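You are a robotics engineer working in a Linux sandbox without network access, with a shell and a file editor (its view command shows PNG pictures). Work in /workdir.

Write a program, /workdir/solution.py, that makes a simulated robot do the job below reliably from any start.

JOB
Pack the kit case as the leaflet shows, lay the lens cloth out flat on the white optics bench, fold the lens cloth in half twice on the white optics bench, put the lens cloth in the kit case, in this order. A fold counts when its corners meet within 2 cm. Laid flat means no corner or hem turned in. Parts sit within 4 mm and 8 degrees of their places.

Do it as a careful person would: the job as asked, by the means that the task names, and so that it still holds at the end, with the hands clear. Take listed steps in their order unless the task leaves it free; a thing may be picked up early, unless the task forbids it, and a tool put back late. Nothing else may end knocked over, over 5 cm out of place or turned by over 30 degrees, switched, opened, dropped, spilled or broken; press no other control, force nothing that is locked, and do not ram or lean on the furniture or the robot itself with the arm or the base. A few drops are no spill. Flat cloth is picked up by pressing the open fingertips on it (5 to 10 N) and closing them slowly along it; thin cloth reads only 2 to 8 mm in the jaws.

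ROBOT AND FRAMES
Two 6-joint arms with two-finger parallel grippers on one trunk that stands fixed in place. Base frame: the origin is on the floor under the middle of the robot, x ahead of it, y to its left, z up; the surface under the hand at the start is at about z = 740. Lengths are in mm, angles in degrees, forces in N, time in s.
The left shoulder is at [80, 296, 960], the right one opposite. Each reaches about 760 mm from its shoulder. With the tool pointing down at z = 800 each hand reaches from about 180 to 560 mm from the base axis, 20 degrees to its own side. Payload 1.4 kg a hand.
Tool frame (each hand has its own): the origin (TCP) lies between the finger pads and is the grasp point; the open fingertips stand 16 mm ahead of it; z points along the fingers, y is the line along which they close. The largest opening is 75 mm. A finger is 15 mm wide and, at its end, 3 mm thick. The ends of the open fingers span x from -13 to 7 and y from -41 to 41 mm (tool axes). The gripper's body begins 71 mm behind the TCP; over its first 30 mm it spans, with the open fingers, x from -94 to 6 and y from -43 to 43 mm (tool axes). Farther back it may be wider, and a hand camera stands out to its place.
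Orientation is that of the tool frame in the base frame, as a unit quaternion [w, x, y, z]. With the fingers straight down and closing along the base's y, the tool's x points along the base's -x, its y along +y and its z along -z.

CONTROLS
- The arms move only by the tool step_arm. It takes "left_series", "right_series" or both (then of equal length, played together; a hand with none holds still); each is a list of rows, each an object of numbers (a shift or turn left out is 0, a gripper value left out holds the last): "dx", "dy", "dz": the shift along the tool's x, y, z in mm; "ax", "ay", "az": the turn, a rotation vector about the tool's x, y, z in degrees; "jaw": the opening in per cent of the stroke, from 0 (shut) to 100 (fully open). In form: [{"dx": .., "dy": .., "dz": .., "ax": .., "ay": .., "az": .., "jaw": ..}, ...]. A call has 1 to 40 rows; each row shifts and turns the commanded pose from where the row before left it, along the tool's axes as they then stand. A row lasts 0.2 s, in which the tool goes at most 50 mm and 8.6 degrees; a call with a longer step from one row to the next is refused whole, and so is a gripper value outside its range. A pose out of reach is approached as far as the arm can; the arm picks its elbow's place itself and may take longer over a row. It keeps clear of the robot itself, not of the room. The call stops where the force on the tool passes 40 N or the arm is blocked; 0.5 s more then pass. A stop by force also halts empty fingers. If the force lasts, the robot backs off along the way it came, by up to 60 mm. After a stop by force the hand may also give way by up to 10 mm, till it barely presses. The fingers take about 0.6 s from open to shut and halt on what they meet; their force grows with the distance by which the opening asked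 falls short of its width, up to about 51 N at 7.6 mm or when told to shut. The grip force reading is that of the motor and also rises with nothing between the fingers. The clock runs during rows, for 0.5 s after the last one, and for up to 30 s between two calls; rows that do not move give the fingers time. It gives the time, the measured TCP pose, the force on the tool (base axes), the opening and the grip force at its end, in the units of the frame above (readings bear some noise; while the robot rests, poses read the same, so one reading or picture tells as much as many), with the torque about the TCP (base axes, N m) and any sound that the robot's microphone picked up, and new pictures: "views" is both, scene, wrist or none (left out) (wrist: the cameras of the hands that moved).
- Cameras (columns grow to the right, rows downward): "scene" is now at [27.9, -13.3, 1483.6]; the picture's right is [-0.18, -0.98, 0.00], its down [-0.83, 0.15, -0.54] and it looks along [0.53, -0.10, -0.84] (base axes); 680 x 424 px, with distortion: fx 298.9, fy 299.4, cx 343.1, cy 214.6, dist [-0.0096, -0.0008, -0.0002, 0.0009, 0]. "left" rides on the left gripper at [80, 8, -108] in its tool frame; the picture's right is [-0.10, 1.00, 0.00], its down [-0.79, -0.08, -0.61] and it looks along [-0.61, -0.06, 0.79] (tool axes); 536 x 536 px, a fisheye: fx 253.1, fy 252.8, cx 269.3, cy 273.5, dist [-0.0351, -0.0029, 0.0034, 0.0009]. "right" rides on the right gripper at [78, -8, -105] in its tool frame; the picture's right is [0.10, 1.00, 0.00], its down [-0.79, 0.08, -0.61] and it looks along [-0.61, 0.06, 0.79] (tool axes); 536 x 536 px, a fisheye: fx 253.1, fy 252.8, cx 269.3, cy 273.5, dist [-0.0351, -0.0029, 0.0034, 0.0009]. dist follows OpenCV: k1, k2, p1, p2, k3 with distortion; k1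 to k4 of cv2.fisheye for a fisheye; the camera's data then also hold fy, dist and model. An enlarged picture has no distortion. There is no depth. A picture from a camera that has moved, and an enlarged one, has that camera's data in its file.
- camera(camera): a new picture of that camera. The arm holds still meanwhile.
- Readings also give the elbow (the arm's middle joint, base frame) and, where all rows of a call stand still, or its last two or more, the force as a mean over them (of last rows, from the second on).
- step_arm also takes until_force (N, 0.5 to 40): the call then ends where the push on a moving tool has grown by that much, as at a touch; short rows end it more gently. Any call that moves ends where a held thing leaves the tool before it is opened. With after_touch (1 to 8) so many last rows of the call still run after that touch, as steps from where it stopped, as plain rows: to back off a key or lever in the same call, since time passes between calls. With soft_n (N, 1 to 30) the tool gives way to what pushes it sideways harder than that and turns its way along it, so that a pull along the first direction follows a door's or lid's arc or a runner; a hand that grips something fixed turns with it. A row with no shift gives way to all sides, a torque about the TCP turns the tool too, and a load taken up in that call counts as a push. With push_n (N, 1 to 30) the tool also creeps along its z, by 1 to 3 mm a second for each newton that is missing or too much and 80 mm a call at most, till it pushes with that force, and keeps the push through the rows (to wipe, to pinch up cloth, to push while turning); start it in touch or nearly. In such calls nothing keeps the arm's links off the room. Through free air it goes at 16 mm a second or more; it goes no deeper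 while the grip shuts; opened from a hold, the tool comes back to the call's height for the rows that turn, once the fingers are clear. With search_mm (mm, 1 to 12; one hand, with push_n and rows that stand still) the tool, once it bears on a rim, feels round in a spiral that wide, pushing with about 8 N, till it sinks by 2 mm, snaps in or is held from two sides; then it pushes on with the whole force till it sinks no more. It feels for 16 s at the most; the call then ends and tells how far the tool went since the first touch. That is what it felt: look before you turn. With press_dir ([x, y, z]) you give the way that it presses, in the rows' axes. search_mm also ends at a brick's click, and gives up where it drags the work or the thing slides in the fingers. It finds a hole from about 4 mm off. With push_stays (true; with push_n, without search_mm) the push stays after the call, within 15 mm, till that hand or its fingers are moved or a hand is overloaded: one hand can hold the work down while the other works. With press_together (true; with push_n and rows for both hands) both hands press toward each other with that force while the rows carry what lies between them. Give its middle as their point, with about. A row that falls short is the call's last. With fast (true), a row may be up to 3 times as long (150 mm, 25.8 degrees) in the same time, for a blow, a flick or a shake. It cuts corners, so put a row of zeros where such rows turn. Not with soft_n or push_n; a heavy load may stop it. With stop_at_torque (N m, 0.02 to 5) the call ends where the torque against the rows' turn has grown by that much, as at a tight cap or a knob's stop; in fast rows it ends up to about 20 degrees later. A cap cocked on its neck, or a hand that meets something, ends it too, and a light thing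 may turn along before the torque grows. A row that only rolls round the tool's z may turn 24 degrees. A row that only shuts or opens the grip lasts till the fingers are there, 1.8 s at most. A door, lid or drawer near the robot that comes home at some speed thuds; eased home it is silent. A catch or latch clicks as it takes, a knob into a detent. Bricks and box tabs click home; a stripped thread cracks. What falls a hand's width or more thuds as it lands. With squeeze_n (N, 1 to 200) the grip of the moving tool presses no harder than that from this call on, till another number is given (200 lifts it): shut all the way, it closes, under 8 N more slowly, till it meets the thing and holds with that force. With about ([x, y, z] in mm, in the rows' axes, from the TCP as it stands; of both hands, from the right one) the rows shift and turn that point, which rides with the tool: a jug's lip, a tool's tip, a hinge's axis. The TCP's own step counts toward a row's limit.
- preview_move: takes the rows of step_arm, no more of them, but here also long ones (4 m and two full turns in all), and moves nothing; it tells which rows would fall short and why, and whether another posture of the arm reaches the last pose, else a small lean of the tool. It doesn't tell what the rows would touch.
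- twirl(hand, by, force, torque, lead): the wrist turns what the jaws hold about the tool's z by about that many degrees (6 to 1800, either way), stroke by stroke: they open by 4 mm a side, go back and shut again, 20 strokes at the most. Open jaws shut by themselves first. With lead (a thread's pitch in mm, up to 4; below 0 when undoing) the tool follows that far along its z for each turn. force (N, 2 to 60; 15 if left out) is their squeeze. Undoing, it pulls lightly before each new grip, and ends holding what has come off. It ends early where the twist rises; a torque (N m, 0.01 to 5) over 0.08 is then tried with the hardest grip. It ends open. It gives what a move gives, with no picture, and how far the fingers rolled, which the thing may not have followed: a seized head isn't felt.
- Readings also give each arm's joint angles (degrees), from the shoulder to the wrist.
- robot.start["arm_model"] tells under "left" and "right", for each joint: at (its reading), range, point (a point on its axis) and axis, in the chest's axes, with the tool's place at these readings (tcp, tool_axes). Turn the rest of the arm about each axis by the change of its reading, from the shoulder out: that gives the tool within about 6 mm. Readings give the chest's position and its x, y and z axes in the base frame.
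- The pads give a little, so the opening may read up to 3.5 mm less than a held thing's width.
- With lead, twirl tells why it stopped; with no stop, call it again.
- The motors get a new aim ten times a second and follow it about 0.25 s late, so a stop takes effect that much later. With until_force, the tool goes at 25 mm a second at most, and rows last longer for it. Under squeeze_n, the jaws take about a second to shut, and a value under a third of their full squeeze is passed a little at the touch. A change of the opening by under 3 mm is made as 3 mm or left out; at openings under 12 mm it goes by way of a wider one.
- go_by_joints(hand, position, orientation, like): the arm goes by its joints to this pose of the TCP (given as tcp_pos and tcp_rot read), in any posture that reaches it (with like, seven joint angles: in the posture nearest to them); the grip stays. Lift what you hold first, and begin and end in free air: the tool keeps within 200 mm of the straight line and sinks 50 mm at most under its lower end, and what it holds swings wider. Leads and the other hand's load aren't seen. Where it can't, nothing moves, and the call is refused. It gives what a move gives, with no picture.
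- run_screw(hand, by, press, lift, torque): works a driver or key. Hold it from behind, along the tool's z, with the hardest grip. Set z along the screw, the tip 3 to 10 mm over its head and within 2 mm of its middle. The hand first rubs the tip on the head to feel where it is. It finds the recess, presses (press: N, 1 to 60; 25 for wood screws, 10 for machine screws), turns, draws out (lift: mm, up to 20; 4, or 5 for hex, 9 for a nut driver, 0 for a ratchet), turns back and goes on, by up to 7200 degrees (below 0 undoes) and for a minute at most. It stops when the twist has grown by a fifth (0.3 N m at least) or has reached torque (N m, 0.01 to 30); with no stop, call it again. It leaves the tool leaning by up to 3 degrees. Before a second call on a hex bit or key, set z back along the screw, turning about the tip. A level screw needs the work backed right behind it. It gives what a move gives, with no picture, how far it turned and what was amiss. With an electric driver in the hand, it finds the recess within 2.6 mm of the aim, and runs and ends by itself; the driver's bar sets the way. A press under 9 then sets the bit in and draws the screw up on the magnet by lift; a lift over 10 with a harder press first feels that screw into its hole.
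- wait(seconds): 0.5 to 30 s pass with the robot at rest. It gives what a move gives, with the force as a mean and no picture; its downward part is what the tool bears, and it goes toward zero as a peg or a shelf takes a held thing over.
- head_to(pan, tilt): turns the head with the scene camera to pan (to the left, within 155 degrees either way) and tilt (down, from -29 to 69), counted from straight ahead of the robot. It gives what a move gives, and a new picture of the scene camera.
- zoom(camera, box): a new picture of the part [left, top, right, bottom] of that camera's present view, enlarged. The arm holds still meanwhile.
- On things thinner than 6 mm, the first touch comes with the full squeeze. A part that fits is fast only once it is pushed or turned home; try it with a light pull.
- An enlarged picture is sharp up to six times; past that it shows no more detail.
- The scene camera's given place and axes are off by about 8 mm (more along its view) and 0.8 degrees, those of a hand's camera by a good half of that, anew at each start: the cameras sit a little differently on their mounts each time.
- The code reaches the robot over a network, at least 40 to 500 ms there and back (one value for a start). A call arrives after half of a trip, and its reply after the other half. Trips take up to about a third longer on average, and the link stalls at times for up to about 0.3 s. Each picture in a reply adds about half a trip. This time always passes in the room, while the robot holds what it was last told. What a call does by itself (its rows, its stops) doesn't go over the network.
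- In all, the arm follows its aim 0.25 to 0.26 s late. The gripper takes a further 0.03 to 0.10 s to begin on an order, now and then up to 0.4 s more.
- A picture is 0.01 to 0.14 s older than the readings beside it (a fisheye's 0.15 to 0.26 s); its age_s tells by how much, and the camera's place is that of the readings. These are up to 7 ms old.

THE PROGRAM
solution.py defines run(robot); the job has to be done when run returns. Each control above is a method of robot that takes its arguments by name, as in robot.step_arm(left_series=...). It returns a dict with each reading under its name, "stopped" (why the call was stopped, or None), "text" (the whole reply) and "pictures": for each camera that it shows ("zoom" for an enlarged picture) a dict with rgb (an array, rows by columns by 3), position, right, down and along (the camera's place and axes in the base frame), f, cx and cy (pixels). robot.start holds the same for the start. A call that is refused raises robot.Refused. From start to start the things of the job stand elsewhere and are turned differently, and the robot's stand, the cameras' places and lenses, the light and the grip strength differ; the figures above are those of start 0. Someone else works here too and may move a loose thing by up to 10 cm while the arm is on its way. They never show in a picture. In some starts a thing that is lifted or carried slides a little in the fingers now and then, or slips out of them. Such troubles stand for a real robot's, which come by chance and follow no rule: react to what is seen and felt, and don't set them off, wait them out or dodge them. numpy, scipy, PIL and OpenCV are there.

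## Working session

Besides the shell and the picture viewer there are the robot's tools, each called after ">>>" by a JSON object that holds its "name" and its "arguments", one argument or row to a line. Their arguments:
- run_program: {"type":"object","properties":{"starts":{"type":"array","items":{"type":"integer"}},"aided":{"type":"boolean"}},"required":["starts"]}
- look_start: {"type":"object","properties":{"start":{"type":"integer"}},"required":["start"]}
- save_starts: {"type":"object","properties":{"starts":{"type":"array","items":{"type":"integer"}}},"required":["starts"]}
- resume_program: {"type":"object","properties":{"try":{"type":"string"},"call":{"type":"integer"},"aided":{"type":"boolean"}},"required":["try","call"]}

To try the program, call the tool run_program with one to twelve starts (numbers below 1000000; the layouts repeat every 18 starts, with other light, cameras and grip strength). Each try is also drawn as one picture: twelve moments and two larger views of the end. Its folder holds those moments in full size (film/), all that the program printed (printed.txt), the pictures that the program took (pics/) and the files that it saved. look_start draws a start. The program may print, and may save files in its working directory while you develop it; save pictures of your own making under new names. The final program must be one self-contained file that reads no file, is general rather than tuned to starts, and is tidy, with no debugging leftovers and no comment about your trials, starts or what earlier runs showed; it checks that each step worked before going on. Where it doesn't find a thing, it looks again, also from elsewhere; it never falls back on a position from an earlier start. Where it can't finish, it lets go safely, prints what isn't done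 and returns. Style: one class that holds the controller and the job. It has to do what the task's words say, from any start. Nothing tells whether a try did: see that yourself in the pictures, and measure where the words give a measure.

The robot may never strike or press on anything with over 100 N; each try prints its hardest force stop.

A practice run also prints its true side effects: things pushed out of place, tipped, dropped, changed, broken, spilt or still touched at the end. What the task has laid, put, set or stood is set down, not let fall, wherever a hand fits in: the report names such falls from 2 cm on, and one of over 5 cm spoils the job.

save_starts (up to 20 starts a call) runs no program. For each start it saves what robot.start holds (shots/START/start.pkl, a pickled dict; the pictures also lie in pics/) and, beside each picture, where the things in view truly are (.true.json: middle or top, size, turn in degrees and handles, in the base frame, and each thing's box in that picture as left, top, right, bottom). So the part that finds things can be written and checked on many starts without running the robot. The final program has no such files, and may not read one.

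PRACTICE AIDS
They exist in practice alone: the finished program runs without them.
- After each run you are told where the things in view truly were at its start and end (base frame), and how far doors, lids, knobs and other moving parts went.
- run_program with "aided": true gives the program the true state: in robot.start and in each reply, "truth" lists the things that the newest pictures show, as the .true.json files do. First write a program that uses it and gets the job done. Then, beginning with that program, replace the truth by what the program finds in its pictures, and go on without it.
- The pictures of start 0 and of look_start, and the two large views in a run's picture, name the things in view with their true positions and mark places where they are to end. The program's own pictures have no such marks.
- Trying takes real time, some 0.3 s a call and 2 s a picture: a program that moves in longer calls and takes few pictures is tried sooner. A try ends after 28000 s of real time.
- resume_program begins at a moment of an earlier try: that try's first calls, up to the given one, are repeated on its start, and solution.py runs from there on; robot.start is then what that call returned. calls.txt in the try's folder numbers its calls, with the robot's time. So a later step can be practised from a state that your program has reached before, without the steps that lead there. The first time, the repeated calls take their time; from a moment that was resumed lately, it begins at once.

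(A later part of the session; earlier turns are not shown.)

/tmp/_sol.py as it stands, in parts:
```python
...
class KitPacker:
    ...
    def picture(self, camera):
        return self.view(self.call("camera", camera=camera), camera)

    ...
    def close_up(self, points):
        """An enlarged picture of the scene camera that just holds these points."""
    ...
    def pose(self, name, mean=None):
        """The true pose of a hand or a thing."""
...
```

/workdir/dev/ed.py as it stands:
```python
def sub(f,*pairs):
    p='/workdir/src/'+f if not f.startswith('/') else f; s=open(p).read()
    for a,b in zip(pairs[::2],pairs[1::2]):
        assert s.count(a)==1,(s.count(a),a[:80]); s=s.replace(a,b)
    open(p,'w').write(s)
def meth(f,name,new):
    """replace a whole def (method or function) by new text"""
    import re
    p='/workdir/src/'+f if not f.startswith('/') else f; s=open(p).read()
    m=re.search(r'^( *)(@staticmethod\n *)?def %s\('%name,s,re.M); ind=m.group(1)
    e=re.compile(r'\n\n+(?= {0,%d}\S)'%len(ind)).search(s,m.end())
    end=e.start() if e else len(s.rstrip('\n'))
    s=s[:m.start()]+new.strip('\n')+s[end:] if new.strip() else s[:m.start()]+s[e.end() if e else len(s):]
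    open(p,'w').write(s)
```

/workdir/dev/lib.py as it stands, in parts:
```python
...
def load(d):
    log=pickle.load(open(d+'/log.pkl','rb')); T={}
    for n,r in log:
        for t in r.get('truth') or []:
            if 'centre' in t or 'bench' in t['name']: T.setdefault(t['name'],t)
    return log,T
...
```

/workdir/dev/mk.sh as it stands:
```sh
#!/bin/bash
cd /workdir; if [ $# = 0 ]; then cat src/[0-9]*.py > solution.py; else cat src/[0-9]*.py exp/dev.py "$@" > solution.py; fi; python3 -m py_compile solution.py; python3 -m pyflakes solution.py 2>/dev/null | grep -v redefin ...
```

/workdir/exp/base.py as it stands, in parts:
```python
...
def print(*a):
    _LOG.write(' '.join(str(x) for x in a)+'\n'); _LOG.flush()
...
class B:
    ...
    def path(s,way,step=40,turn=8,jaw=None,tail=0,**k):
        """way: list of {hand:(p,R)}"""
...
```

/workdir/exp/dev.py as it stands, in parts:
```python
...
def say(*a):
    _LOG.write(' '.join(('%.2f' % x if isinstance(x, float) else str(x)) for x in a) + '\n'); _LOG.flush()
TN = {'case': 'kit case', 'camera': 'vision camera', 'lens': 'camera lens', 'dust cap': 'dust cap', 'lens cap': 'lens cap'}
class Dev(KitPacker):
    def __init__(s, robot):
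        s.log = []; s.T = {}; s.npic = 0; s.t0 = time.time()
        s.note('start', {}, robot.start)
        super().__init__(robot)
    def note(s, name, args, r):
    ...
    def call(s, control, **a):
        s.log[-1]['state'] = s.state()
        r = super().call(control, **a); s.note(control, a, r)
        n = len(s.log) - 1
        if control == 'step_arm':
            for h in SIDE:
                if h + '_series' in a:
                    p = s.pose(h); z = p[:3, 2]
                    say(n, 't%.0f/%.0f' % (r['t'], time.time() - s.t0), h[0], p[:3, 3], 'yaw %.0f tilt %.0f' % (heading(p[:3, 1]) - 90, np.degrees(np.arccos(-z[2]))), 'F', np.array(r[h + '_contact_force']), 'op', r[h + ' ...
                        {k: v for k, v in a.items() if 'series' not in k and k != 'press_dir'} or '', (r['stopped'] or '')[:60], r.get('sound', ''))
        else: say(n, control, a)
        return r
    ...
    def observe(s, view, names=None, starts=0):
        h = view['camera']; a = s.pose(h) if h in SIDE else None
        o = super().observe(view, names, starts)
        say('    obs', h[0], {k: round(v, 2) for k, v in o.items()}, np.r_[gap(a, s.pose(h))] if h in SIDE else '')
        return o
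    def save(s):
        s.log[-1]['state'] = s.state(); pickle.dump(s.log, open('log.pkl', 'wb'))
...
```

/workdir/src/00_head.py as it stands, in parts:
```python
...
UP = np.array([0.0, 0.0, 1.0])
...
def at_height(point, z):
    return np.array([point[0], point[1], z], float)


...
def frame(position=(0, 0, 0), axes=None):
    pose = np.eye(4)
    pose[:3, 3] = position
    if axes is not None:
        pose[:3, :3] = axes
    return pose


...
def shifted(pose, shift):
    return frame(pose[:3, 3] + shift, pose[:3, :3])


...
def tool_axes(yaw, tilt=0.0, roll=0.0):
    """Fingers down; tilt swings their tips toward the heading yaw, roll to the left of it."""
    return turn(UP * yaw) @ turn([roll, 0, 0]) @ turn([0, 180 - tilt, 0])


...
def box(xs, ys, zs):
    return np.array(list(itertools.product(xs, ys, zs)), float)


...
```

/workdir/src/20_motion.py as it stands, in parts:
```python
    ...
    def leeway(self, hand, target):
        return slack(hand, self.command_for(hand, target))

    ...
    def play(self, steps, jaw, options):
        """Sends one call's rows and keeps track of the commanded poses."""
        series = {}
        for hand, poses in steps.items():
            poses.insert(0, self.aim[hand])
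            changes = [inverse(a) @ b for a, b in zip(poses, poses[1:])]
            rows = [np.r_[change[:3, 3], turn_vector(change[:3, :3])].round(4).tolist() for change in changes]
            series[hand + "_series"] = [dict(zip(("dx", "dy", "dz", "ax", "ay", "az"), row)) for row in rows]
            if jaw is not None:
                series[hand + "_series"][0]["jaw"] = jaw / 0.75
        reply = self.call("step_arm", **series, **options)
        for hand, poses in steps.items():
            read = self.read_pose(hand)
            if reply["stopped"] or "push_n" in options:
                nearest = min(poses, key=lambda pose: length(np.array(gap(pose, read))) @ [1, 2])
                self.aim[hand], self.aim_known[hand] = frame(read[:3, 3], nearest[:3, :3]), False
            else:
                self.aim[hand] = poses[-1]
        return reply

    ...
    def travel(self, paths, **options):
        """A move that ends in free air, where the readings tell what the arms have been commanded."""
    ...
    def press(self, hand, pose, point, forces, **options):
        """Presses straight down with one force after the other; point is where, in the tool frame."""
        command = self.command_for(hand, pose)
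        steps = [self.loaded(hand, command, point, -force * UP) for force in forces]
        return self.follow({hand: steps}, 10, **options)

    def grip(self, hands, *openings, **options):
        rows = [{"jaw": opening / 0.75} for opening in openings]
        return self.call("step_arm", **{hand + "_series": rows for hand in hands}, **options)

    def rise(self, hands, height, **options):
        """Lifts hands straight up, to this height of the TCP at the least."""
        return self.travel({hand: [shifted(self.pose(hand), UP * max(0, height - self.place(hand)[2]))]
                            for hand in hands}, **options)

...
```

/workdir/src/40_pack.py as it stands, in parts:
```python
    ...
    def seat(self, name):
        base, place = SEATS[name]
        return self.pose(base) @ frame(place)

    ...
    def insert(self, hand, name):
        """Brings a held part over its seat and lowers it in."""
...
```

```bash
cd /workdir; sed -n '/== dust cap/,$p' runs/007_start9/out.txt | sed "s/{'views': 'wrist'}/W/; s/'//g" | cut -c1-170 | head -52; echo; sed -n '/== lens cap/,$p' runs/007_start3/out.txt | sed "s/{'views': 'wrist'}/W/; s/'//g" | cut -c1-170 | tail -26
```

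```text
== dust cap 0.34
51 t84/75 r [381.9 -78.4 823.6] yaw 30 tilt 22 F [0.  0.6 0.8] op 55.70 0.00 W  
    obs r {case: 0.88, camera: 1.0, dust cap: 1.0, lens cap: 1.0, right: 1.0} [-1.7 -0.9 -0.2 -0.1  0.2  0.2]
52 t87/78 r [382.1 -78.9 792.5] yaw 30 tilt 22 F [-0.2  0.9  0.4] op 55.70 0.00 W  
    obs r {case: 0.7, camera: 1.0, dust cap: 0.96, lens cap: 1.0, right: 1.0} [ 0.2  0.3  0.4  0.1 -0.1  0. ]
53 t89/79 r [381.3 -79.2 760.5] yaw 30 tilt 22 F [-0.5  0.1  0.7] op 55.70 0.20 W  
    obs r {case: 0.4, camera: 1.0, dust cap: 0.87, lens cap: 1.0, right: 1.0} [-0.1 -0.   0.1 -0.  -0.1  0. ]
54 t91/81 r [381.6 -79.7 759.9] yaw 30 tilt 22 F [-0.9 -0.2  0.9] op 32.60 28.70 {squeeze_n: 30}  
{case: [0.3, -9.5, 0.0], dust cap: [4.9, -9.3, 0.0]}
55 t95/84 r [ 552.  -260.6  837.8] yaw -1 tilt 22 F [-3.6 -1.   0.9] op 32.60 28.50   
56 camera {camera: right}
    obs r {case: 1.0, dust cap: 1.0, lens cap: 0.65, right: 0.0} [ 0.4 -0.1 -0.2  0.2 -0.1 -0. ]
57 zoom {camera: scene, box: [399, 133, 508, 200]}
    obs s {case: 0.85, dust cap: 1.0} 
58 t99/88 r [ 553.7 -262.3  826.9] yaw -1 tilt 23 F [-0.9  0.1  0.4] op 32.60 29.30   
59 t100/89 r [ 550.9 -264.1  816.7] yaw -1 tilt 22 F [ 2.5 -0.2 -0.2] op 32.60 29.00   
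60 t101/90 r [ 551.3 -260.5  814.5] yaw -1 tilt 22 F [-3.3  0.6 -0.3] op 32.60 28.90   
61 t102/90 r [ 550.9 -260.8  815.1] yaw -1 tilt 22 F [ 0.   0.5 -0.7] op 32.60 28.90   
62 t103/91 r [ 552.5 -261.2  815.3] yaw -1 tilt 23 F [ 0.7 -0.5 -0.4] op 32.60 28.90   
63 t104/93 r [ 553.1 -261.3  813.6] yaw -1 tilt 23 F [0.1 0.1 2.3] op 32.60 29.10 W  
64 t105/94 r [ 553.  -261.5  811. ] yaw -1 tilt 23 F [-1.8  1.4  5.1] op 32.60 28.80   
65 t106/95 r [ 552.5 -261.6  810.5] yaw -1 tilt 23 F [-0.1 -1.   6.8] op 32.60 28.50   
66 t108/96 r [ 551.9 -261.6  809.3] yaw -1 tilt 23 F [-0.7 -0.2 10.9] op 32.60 29.10   
67 t110/98 r [ 550.7 -262.2  806.8] yaw -1 tilt 22 F [-2.5 -1.3 15.5] op 32.60 28.80   
68 t112/100 r [ 549.3 -260.6  805.6] yaw -1 tilt 22 F [-0.7 -0.6 21.5] op 32.60 28.90   
69 t113/102 r [ 545.1 -259.9  800. ] yaw -1 tilt 21 F [ 0.6  0.1 26.7] op 32.60 28.90   
70 t115/103 r [ 544.  -259.9  797.5] yaw -1 tilt 21 F [ 0.3 -0.8 30.2] op 32.60 28.80   
71 t118/106 r [ 552.1 -260.6  809.4] yaw -1 tilt 23 F [-2.4 -0.4  2.5] op 32.60 29.00   
72 t120/107 r [ 543.5 -260.   798.7] yaw -1 tilt 21 F [-1.1 -0.3 -1. ] op 47.70 0.00   
73 t121/108 r [ 543.  -259.6  845.4] yaw -1 tilt 20 F [ 0.9  0.5 -0.4] op 47.70 0.00   
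74 zoom {camera: scene, box: [400, 142, 497, 202]}
    obs s {case: 0.93, dust cap: 0.27} 
75 camera {camera: right}
{case: [0.2, -9.6, 0.0], dust cap: [1.6, -11.4, -8.2]} {name: dust cap, centre: [556.0, -251.0, 798.0], size: [34.0, 34.0, 16.0], yaw: 9.0, tilt: 0, foot_top_z: [790.0, 8
== lens cap 0.34
76 t126/112 r [486.8  -1.3 824.8] yaw 30 tilt 22 F [ 0.  -0.8  0.5] op 57.80 0.00 W  
    obs r {lens cap: 1.0, right: 1.0} [ 0.   0.   0.3 -0.  -0.  -0. ]
77 t128/115 r [484.2  -2.7 792. ] yaw 30 tilt 22 F [-0.5  0.5 -0.1] op 57.80 0.00 W  
    obs r {lens cap: 1.0, right: 1.0} [-0.1 -0.1 -0.2 -0.  -0.   0. ]
78 t130/116 r [483.9  -2.5 759.6] yaw 30 tilt 22 F [-2.8 -2.6  0. ] op 57.80 0.10 W  
    obs r {lens cap: 0.97, right: 1.0} [0.  0.1 0.7 0.  0.  0. ]
79 t133/118 r [484.5  -1.5 760.1] yaw 30 tilt 22 F [-0.8 -1.   0.3] op 34.90 28.30 {squeeze_n: 30}  
{case: [0.2, -9.6, 0.0], lens cap: [5.2, -10.3, 0.0]}
80 t138/121 r [ 552.3 -368.7  837.5] yaw -1 tilt 22 F [-2.   0.1  0.5] op 34.90 28.60   
81 camera {camera: right}
    obs r {case: 0.95, dust cap: 0.18, lens cap: 1.0, right: 1.0} [ 0.4 -0.8  0.1 -0.  -0.1 -0.1]
82 zoom {camera: scene, box: [440, 130, 556, 203]}
    obs s {case: 0.77, dust cap: 0.23, lens cap: 1.0} 
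83 t140/126 r [ 551.5 -370.   827.1] yaw -1 tilt 22 F [ 0.6 -0.8  0.5] op 34.90 28.80   
84 t142/126 r [ 550.8 -369.5  817.4] yaw -0 tilt 22 F [-0.7 -0.4  0.2] op 34.90 28.50   
85 t142/127 r [ 551.4 -369.   815.5] yaw -1 tilt 22 F [-0.4 -0.4  0. ] op 34.90 28.70   
86 t144/129 r [ 553.2 -369.2  813.3] yaw -1 tilt 23 F [-1.8  0.1  4.3] op 34.90 28.30 W  

{case: [4.1, 5.2, 0.0], lens cap: [4.6, 5.3, 0.0]}
98 t183/154 r [ 550.6 -451.7  833.7] yaw -15 tilt 22 F [-0.4  1.4  0.3] op 34.80 27.70   
99 camera {camera: right}
    obs r {case: 0.95, dust cap: 0.21, lens cap: 1.0, right: 0.62} [ 0.3 -0.1  0.8  0.1 -0.  -0. ]
100 zoom {camera: scene, box: [442, 147, 539, 208]}
    obs s {case: 0.96, dust cap: 0.22, lens cap: 1.0} 
101 t187/160 r [ 553.  -452.5  825.3] yaw -15 tilt 22 F [-0.8  0.2  0.8] op 34.80 27.30   
102 t188/161 r [ 555.4 -452.9  820.6] yaw -15 tilt 23 F [ 0.6 -0.2  0.7] op 34.80 27.80   
103 t190/162 r [ 554.3 -451.6  813.5] yaw -15 tilt 23 F [-3.6  0.8  0.5] op 34.80 28.00   
104 t191/163 r [ 552.8 -454.   813.3] yaw -15 tilt 22 F [-2.2  0.8 -0.2] op 34.80 27.50   
105 t192/164 r [ 553.5 -453.4  813.6] yaw -15 tilt 22 F [-0.9 -0.1 -0.6] op 34.80 28.40   
106 t194/166 r [ 555.8 -452.9  811.6] yaw -15 tilt 24 F [ 1.  -0.2  5.6] op 34.80 27.60 W  
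107 t195/168 r [ 556.1 -453.9  811.7] yaw -15 tilt 24 F [-1.1  0.2  4.7] op 34.80 27.10   
108 t197/169 r [ 556.  -453.3  810.6] yaw -15 tilt 24 F [-1.3  0.8  5.1] op 34.80 27.60   
109 t199/171 r [ 555.9 -454.   808.3] yaw -15 tilt 24 F [ 0.2  0.5 10.5] op 34.80 27.50   
110 t201/173 r [ 555.4 -452.8  806.4] yaw -15 tilt 24 F [-0.1 -1.  15.5] op 34.80 27.30   
111 t202/175 r [ 553.7 -452.4  799.8] yaw -15 tilt 23 F [ 0.9 -0.7 19.3] op 34.80 26.80   
112 t204/177 r [ 551.5 -451.7  796.6] yaw -15 tilt 23 F [ 0.9  0.1 24.8] op 34.80 27.40   
113 t207/180 r [ 561.9 -454.8  807.6] yaw -15 tilt 25 F [-1.1  1.   5.7] op 34.80 27.00  stopped in row 4 (right hand): the arm was blocked; the comm 
114 t208/182 r [ 561.4 -454.6  804.9] yaw -14 tilt 52 F [-3.4  2.   6.8] op 34.80 27.20   
115 t210/184 r [ 563.7 -454.7  807.5] yaw -14 tilt 53 F [-0.5  0.3 -0.7] op 39.70 0.10   
116 t212/185 r [ 537.  -446.8  825.6] yaw -15 tilt 80 F [-0.3  0.1  1.3] op 39.70 0.10   
117 zoom {camera: scene, box: [437, 151, 534, 211]}
    obs s {case: 0.8, dust cap: 0.22} 
118 camera {camera: right}
{case: [4.1, 5.2, 0.0], lens cap: [-59.1, 32.0, 31.9]} {name: lens cap, centre: [620.0, -486.0, 758.0], size: [36.0, 36.0, 16.0], yaw: -90.0, tilt: 90, foot_top_z: [735.0
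```

```bash
cd /workdir; python3 - <<'E'
import pickle
for s in (3,9):
    L=pickle.load(open(f'runs/007_start{s}/log.pkl','rb')); base=set(L[1]['r'])
    for i,e in enumerate(L):
        r=e['r']; x=set(r)-base-{'truth'}
        if e['name']=='step_arm' and (x or r['stopped'] or 'sound' in r['text'].lower() or 'heard' in r['text']): print(s,i,{k:r[k] for k in x},r['stopped'])
print(L[70]['r']['text'][:1500])
E
ls runs/007_start9/pics/*.png | tail -14 | xargs -n1 basename | tr '\n' ' '; grep -n "^{case\|^{'case" runs/007_start9/out.txt | tail -1 | cut -c1-300
python3 - <<'E'
import cv2,numpy as np,pickle
L=pickle.load(open('/workdir/runs/007_start9/log.pkl','rb'))
ims=[L[i]['r']['pictures']['zoom']['rgb'] for i in (57,len(L)-2)]+[cv2.resize(L[i]['r']['pictures']['right']['rgb'][170:382,100:440],(680,424),interpolation=cv2.INTER_CUBIC) for i in (63,len(L)-1)]
ims=[cv2.resize(i,(680,424)) for i in ims]
cv2.imwrite('/workdir/dev/m.png',np.vstack([np.hstack(ims[:2]),np.hstack(ims[2:])])[...,::-1])
E
```

```text
3 17 {'right_mean force': [-0.64, -0.24, 0.33], 'left_mean force': [-0.03, 0.09, -0.11]} None
3 37 {'right_mean force': [-0.85, 0.22, 0.91], 'left_mean force': [-0.04, 0.06, 0.04]} None
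3 44 {'right_mean force': [-0.17, -0.1, 0.37], 'left_mean force': [-0.13, 0.05, -0.15]} None
3 65 {'right_mean force': [0.49, -0.08, 1.48], 'left_mean force': [0.02, -0.01, -0.06]} None
3 72 {'right_mean force': [-0.48, -0.37, 0.63], 'left_mean force': [-0.07, -0.11, 0.04]} None
3 87 {'heard': 'snap'} None
3 90 {'right_mean force': [-0.74, 0.22, 0.93], 'left_mean force': [-0.06, 0.01, -0.29]} None
3 97 {'right_mean force': [-0.05, -0.28, 0.28], 'left_mean force': [0.02, -0.08, 0.03]} None
3 113 {'stops so far': 1, 'stopped in row 4 (right hand)': 'the arm was blocked; the commanded pose is now the measured one'} stopped in row 4 (right hand): the arm was blocked; the commanded pose is now the measured one
3 114 {'stops so far': 1} None
3 115 {'stops so far': 1, 'right hand out of reach, approached as far as the arm can': "row 1 (row 1: the arm can't take that pose from this posture; short by 0.0 mm and 3.0 degrees)", 'left_mean force': [-0.02, -0.25, 0.09], 'right_mean force': [-0.08, 0.0, 0.17]} None
3 116 {'stops so far': 1} None
9 16 {'right_mean force': [-0.97, -0.32, 0.23], 'left_mean force': [-0.25, -0.4, -0.52]} None
9 29 {'right_mean force': [-0.9, 0.0, 0.33], 'left_mean force': [-0.22, -0.46, -0.22]} None
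9 36 {'right_mean force': [-1.46, -0.74, 0.3], 'left_mean force': [-0.34, -0.12, 0.04]} None
9 47 {'right_mean force': [0.93, -0.09, 0.98], 'left_mean force': [-0.22, -0.15, -0.43]} None
9 54 {'right_mean force': [-0.29, -0.1, 0.84], 'left_mean force': [-0.12, -0.27, -0.18]} None
9 67 {'heard': 'snap'} None
9 72 {'right_mean force': [-0.5, -0.18, 1.01], 'left_mean force': [-0.09, -0.05, -0.07]} None
9 79 {'right_mean force': [-1.11, -0.76, 0.4], 'left_mean force': [-0.12, -0.1, -0.06]} None
9 95 {'right_mean force': [-0.41, 0.03, 0.8], 'left_mean force': [-0.18, 0.04, -0.21]} None
t: 114.6
left_tcp_pos: [249.5, 520.9, 980.1]
left_tcp_rot: [0.001, -0.26, 0.966, 0.002]
left_contact_force: [0.3, 0.2, -0.4]
left_wrist_torque: [-0.01, 0.01, 0.0]
left_opening: 75.0
left_grip_force: 0.1
left_joint angles: [-46.8, 13.0, 0.0, 89.9, 76.7, 90.1, -16.7]
left_elbow: [115.1, 358.0, 1217.0]
right_tcp_pos: [543.4, -246.6, 796.2]
right_tcp_rot: [0.179, 0.008, 0.984, -0.02]
right_contact_force: [0.3, -0.8, 30.2]
right_wrist_torque: [0.05, -0.13, 0.04]
right_opening: 32.6
right_grip_force: 28.8
right_joint angles: [7.3, 47.3, 0.0, 80.3, 32.2, 95.0, 7.4]
right_elbow: [272.0, -273.0, 1139.1]
right joints allow a turn about the tool's z of: [110.0, -130.0]
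chest position: [-0.4, 0.1, 959.8]
chest axes: [[1.0, 0.0, 0.0006], [0.0, 1.0, -0.0002], [-0.0006, 0.0002, 1.0]]
head pan, tilt: [0.0, 58.9]
066_right.png 070_right.png 071_zoom.png 079_right.png 093_zoom.png 094_right.png 095_right.png 096_right.png 098_right.png 102_right.png 103_zoom.png 107_right.png 120_zoom.png 121_right.png 147:{'case': [0.1, -9.6, 0.0], 'lens cap': [0.3, -11.8, -7.0]} {'name': 'lens cap', 'centre': [556.0, -358.0, 797.0], 'size': [36.0, 36.0, 16.0], 'yaw': 47.0, 'tilt': 0, 'foot_top_z': [789.0, 805.0]} [448.0, -305.0, 757.0]
```

View /workdir/dev/m.png

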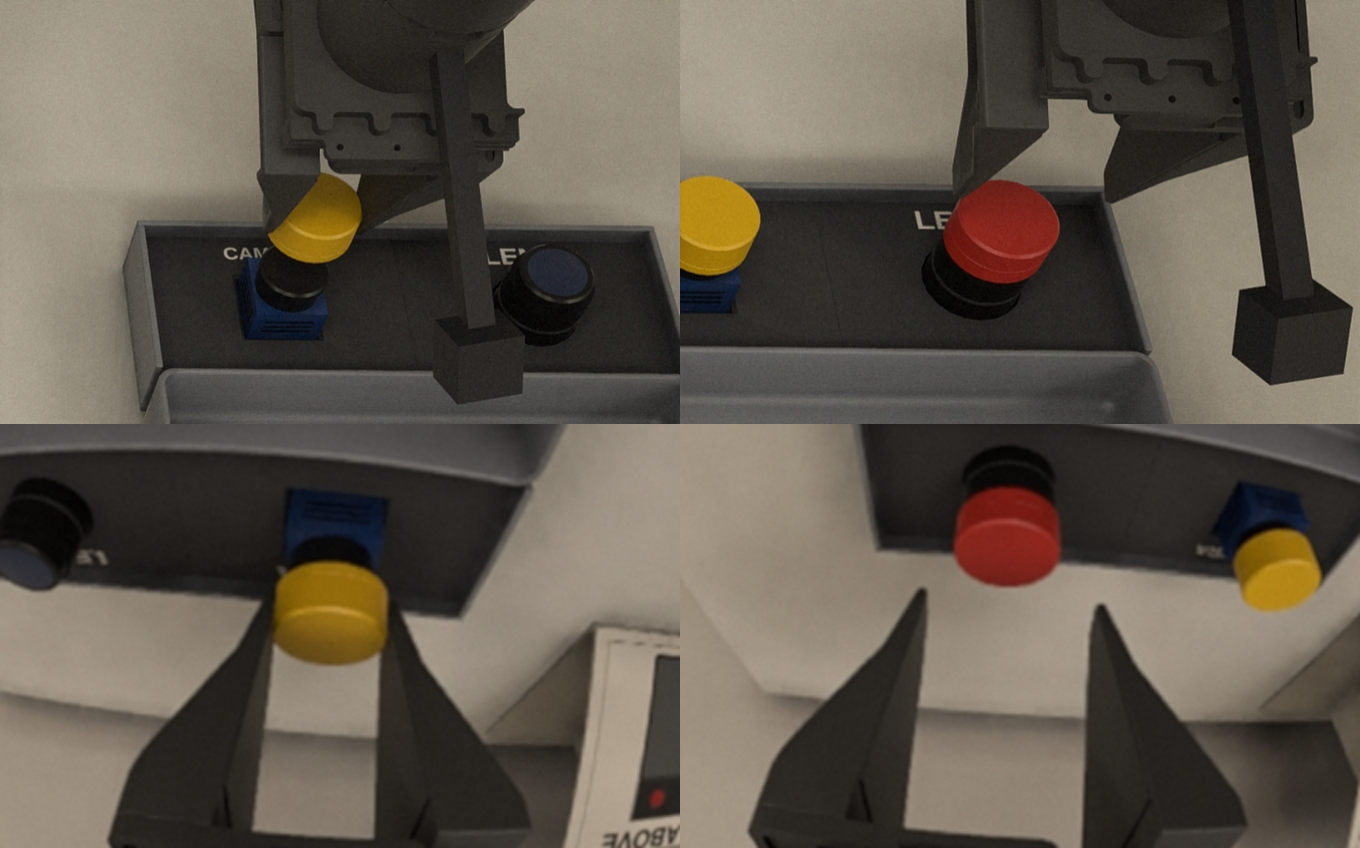

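```bash
cd /workdir; grep -E "^(8[6-9]|9[0-6]) " runs/007_start9/out.txt | cut -c1-100;  grep -E "^(8[3-9]|90) " runs/007_start3/out.txt | cut -c1-100; grep -E "^(2[1-9]|30) " runs/007_start9/out.txt | cut -c1-100; python3 - <<'E'
import pickle
L=pickle.load(open(f'runs/007_start9/log.pkl','rb'))
for i in (63,86):
    print([ (t['name'],t['centre'],t['tilt']) for t in L[i]['r']['truth'] if 'cap' in t['name']])
E
```

```text
86 t144/129 r [ 553.2 -369.2  813.3] yaw -1 tilt 23 F [-1.8  0.1  4.3] op 34.90 28.30 {'views': 'wri
87 t145/130 r [ 553.6 -369.2  813.4] yaw -1 tilt 23 F [-1.   0.   5.3] op 34.90 28.20   
88 t146/131 r [ 554.  -369.1  812. ] yaw -1 tilt 23 F [-0.7 -0.5  5.7] op 34.90 28.20   
89 t148/133 r [ 554.4 -367.7  809.3] yaw -1 tilt 23 F [-2.6 -0.2 10.1] op 34.90 28.60   
90 t150/134 r [ 554.2 -368.7  806.6] yaw -1 tilt 23 F [-1.6  0.  15.3] op 34.90 28.30   
91 t152/136 r [ 551.3 -367.7  803.2] yaw -1 tilt 22 F [ 0.4 -0.5 21. ] op 34.90 28.60   
92 t153/138 r [ 548.2 -367.   798.5] yaw -1 tilt 21 F [-1.4  0.1 25.3] op 34.70 28.40   
93 t154/140 r [ 546.5 -367.   794.9] yaw -1 tilt 21 F [-0.5 -0.6 27. ] op 34.70 28.60   
94 t158/144 r [ 556.6 -368.3  808.7] yaw -1 tilt 24 F [-1.2  0.1  3.1] op 34.70 28.20   
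95 t159/145 r [ 548.1 -367.3  798.9] yaw -1 tilt 22 F [-0.3  0.1  0.3] op 50.40 0.10   
96 t161/146 r [ 546.  -366.3  845.4] yaw -1 tilt 21 F [-0.5  0.  -0.4] op 50.40 0.10   
83 t146/123 r [ 556.9 -347.1  813.3] yaw 0 tilt 24 F [ 1.3 -0.8  7.5] op 32.50 26.60   
84 t148/125 r [ 556.5 -346.   812. ] yaw 0 tilt 24 F [ 1.2 -0.7  9.9] op 32.50 26.80   
85 t150/126 r [ 556.  -346.9  808.4] yaw 0 tilt 24 F [-0.6 -0.5 14.6] op 32.80 27.30   
86 t152/128 r [ 553.1 -346.2  805.7] yaw 0 tilt 23 F [-0.6 -0.7 19.8] op 32.80 27.20   
87 t153/130 r [ 547.2 -346.1  798.5] yaw 0 tilt 21 F [-0.3 -0.3 25.5] op 32.80 27.30   
88 t155/131 r [ 546.1 -345.4  795.6] yaw 0 tilt 21 F [ 0.7  0.4 28.1] op 32.80 26.10   
89 t159/135 r [ 555.1 -347.7  809.6] yaw 0 tilt 24 F [-0.3  1.1  3.2] op 32.80 26.90   
90 t161/136 r [ 544.1 -346.   796.3] yaw 0 tilt 21 F [0.2 0.7 0.4] op 47.60 0.10   
21 t39/38 r [ 554.8 -262.7  815.6] yaw -1 tilt 22 F [ 0.8 -0.2 -0.2] op 28.60 29.30   
22 t40/39 r [ 554.1 -263.1  812.7] yaw -1 tilt 22 F [ 0.4  0.1 -0.1] op 28.60 29.90   
23 t41/39 r [ 553.2 -263.7  810.5] yaw -1 tilt 21 F [0.9 1.3 0.3] op 28.60 29.30   
24 t42/40 r [ 554.5 -263.8  812.1] yaw -0 tilt 22 F [-1.3 -0.4 -1.3] op 28.60 29.50   
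25 t43/42 r [ 555.  -263.3  802.3] yaw -1 tilt 22 F [0.6 0.  0. ] op 28.60 29.20 {'views': 'wrist'} 
26 t45/43 r [ 553.9 -263.1  786.3] yaw -1 tilt 21 F [-0.7  0.5 -0.9] op 28.60 29.10   
27 t46/44 r [ 553.3 -263.5  784.9] yaw -1 tilt 21 F [ 0.2 -0.3  3.9] op 28.60 29.10   
28 t47/45 r [ 553.4 -263.4  785.3] yaw -1 tilt 21 F [-0.5 -1.1  1.4] op 28.60 29.50   
29 t49/46 r [ 552.1 -263.7  784.9] yaw -1 tilt 21 F [ 0.7  0.1 -0.1] op 42.60 0.10   
30 t50/46 r [ 550.3 -263.2  844.8] yaw -1 tilt 20 F [ 0.4  0.5 -1.2] op 42.60 0.00   
[('dust cap', [557.0, -251.0, 802.0], 1), ('lens cap', [483.0, 11.0, 748.0], 0)]
[('dust cap', [556.0, -251.0, 798.0], 0), ('lens cap', [558.0, -358.0, 802.0], 1)]
```

```bash
cd /workdir; sed -n '1,3p;86,88p' runs/007_start9/calls.txt | cut -c1-150
python3 - <<'E'
import sys; sys.path.insert(0,'dev')
from ed import *
sub('/workdir/exp/dev.py',"r.get('sound', '')","r.get('heard', '')",
"{k: v for k, v in a.items() if 'series' not in k and k != 'press_dir'} or ''","' '.join('%s=%s' % (k[:5], v) for k, v in a.items() if 'series' not in k and k not in ('press_dir', 'views')), 'REACH' * any('out of reach' in k for k in r)",
"'F', np.array(r[h + '_contact_force']), 'op', r[h + '_opening'], r[h + '_grip_force'],","'F', np.array(r[h + '_contact_force']).round().astype(int), 'op %.1f' % r[h + '_opening'],",
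"{k: round(v, 2) for k, v in o.items()}","' '.join('%s%d' % (k.replace('dust cap', 'Y').replace('lens cap', 'R')[:3], 100 * v) for k, v in o.items())",
"    def save(s):","""    def resume(s, run, n):
        L = pickle.load(open('/workdir/runs/%s/log.pkl' % run, 'rb')); st = pickle.loads(L[n]['state']); st.pop('t0')
        s.__dict__.update(st); s.scene['rgb'] = np.zeros((424, 680, 3), np.uint8)
    def save(s):""",
"        super().__init__(robot)","""        if 'scene' not in robot.start.get('pictures', {}): robot.start.setdefault('pictures', {})['scene'] = {}
        super().__init__(robot)""")
sub('20_motion.py','''            if reply["stopped"] or "push_n" in options:''','''            if "now the measured one" in (reply["stopped"] or ""):
                self.aim[hand], self.aim_known[hand] = read, False
            elif reply["stopped"] or "push_n" in options:''')
E
cat > exp/e6.py <<'E'
def main(k):
    k.resume('007_start9',88); h='right'; n='lens cap'
    def tr(): k.picture('scene'); say('     ',[(k.T[TN[m]]['centre'],k.T[TN[m]]['tilt']) for m in (n,'lens','case')])
    tr(); k.press(h,k.pose(h),np.array([0,0,18]),[0]); k.grip([h],40,50); tr()
    k.rise([h],850,pace=15)
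    top=at_height(k.seat(n)[:3,3],810); A=tool_axes(-5,15); say(k.leeway(h,frame(top,A)))
    pt=np.array([5,0,16]); P=frame(top-A@pt,A)
    k.travel({h:[shifted(P,20*UP)]},jaw=0,rest=3); k.travel({h:[shifted(P,5*UP)]},pace=5,relative=True)
    for F in (2,6,10,14,18,22,26,28,15,0):
        k.press(h,shifted(P,-3*UP),pt,[F],rest=1); tr()
    k.rise([h],850,pace=15); tr()
    k.close_up(top+box((-40,40),(-90,90),(-30,10)))
E
dev/mk.sh exp/e6.py
```

```text
1 2.8 s step_arm
2 4.0 s head_to
3 4.7 s zoom
86 144.1 s step_arm
87 145.1 s step_arm
88 146.4 s step_arm
```

>>> {"name": "resume_program", "arguments": {
  "try": "007_start9",
  "call": 88,
  "aided": true
}}

```text
start 9: the program ran to its end; ended at 175 s after 30 calls; force stops 0; side effects: none; picture: runs/008_start9/film.png
truly, at the start (base frame, mm): vision camera middle [506.0, -152.0, 765.0], turned -113.0 degrees; camera lens middle [562.0, -63.0, 765.0], turned -42.0 degrees; dust cap middle [381.0, -68.0, 748.0], turned 40.0 degrees; lens cap middle [483.0, 11.0, 748.0], turned 77.0 degrees; lens cloth middle [430.0, 273.0, 758.0], its own corners [[401.0, 336.0, 741.0], [459.0, 271.0, 741.0], [494.0, 141.0, 741.0], [393.0, 274.0, 777.0]], 22% lying open; white optics bench top [555.0, 20.0, 740.0], turned -90.0 degrees; kit case top [410.0, -305.0, 744.0], turned -90.0 degrees; kit case middle [448.0, -305.0, 757.0], turned -90.0 degrees; leaflet middle [725.0, 111.0, 873.0], turned -89.0 degrees
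truly, at the end (base frame, mm): vision camera middle [556.0, -251.0, 769.0], turned -90.0 degrees; camera lens middle [556.0, -358.0, 769.0], turned -73.0 degrees; dust cap middle [556.0, -251.0, 798.0], turned 9.0 degrees; lens cap middle [556.0, -358.0, 796.0], turned 49.0 degrees; lens cloth middle [430.0, 273.0, 758.0], its own corners [[401.0, 336.0, 741.0], [459.0, 271.0, 741.0], [494.0, 141.0, 741.0], [393.0, 274.0, 777.0]], 22% lying open; white optics bench top [555.0, 20.0, 740.0], turned -90.0 degrees; kit case top [410.0, -305.0, 744.0], turned -90.0 degrees; kit case middle [448.0, -305.0, 757.0], turned -90.0 degrees
```

```bash
cd /workdir; grep -v "camera {" $(ls -d runs/008*)/out.txt | cut -c1-150
```

```text
      [([559.0, -358.0, 802.0], 1), ([555.0, -358.0, 769.0], 0), ([448.0, -305.0, 757.0], 0)]
2 t148/3 r [ 554.3 -369.5  813.8] yaw -1 tilt 23 F [ 2  0 -1] op 34.9    
3 t150/4 r [ 553.5 -370.   812.6] yaw -1 tilt 23 F [0 1 1] op 49.9    
      [([560.0, -358.0, 799.0], 11), ([555.0, -358.0, 769.0], 0), ([448.0, -305.0, 757.0], 0)]
5 t151/5 r [ 552.3 -369.4  845.2] yaw -1 tilt 22 F [ 0  0 -1] op 49.9    
24.14
6 t153/6 r [ 556.7 -369.3  849. ] yaw -5 tilt 15 F [4 0 0] op 15.4    
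7 t155/7 r [ 558.1 -369.8  833.9] yaw -5 tilt 15 F [1 0 1] op 0.0    
8 t156/8 r [ 555.6 -370.2  825.9] yaw -5 tilt 15 F [0 0 4] op 0.0    
      [([560.0, -358.0, 799.0], 11), ([555.0, -358.0, 769.0], 0), ([448.0, -305.0, 757.0], 0)]
10 t158/10 r [ 555.1 -369.5  825. ] yaw -5 tilt 15 F [0 0 6] op 0.0    
      [([559.0, -358.0, 799.0], 11), ([555.0, -358.0, 769.0], 0), ([448.0, -305.0, 757.0], 0)]
12 t159/12 r [ 554.2 -368.9  823.6] yaw -5 tilt 15 F [-3  0  9] op 0.0    
      [([559.0, -358.0, 799.0], 10), ([555.0, -358.0, 769.0], 0), ([448.0, -305.0, 757.0], 0)]
14 t161/15 r [ 552.4 -369.2  819.2] yaw -5 tilt 14 F [ 0 -1 14] op 0.0    snap
      [([556.0, -358.0, 796.0], 1), ([556.0, -358.0, 769.0], 0), ([448.0, -305.0, 757.0], 0)]
16 t163/17 r [ 552.  -369.   818.4] yaw -5 tilt 14 F [ 0 -1 17] op 0.0    
      [([556.0, -358.0, 796.0], 1), ([556.0, -358.0, 769.0], 0), ([448.0, -305.0, 757.0], 0)]
18 t164/19 r [ 551.4 -368.9  817.5] yaw -5 tilt 14 F [-2  0 19] op 0.0    
      [([556.0, -358.0, 796.0], 1), ([556.0, -358.0, 769.0], 0), ([448.0, -305.0, 757.0], 0)]
20 t166/21 r [ 550.8 -368.4  816.3] yaw -5 tilt 13 F [-1 -1 23] op 0.0    
      [([556.0, -358.0, 796.0], 1), ([556.0, -358.0, 769.0], 0), ([448.0, -305.0, 757.0], 0)]
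22 t168/23 r [ 549.7 -368.3  814.7] yaw -5 tilt 13 F [ 1  0 26] op 0.0    
      [([556.0, -358.0, 796.0], 1), ([556.0, -358.0, 769.0], 0), ([448.0, -305.0, 757.0], 0)]
24 t170/26 r [ 552.2 -368.7  819.1] yaw -5 tilt 13 F [ 0  0 14] op 0.0    
      [([556.0, -358.0, 796.0], 1), ([556.0, -358.0, 769.0], 0), ([448.0, -305.0, 757.0], 0)]
26 t173/28 r [ 556.4 -369.1  825.7] yaw -5 tilt 15 F [-1  0  0] op 0.0    
      [([556.0, -358.0, 796.0], 0), ([556.0, -358.0, 769.0], 0), ([448.0, -305.0, 757.0], 0)]
28 t174/30 r [ 554.2 -369.   844.2] yaw -5 tilt 14 F [ 3  0 -1] op 0.0    
      [([556.0, -358.0, 796.0], 0), ([556.0, -358.0, 769.0], 0), ([448.0, -305.0, 757.0], 0)]
30 zoom {'camera': 'scene', 'box': [442, 144, 539, 204]}
```

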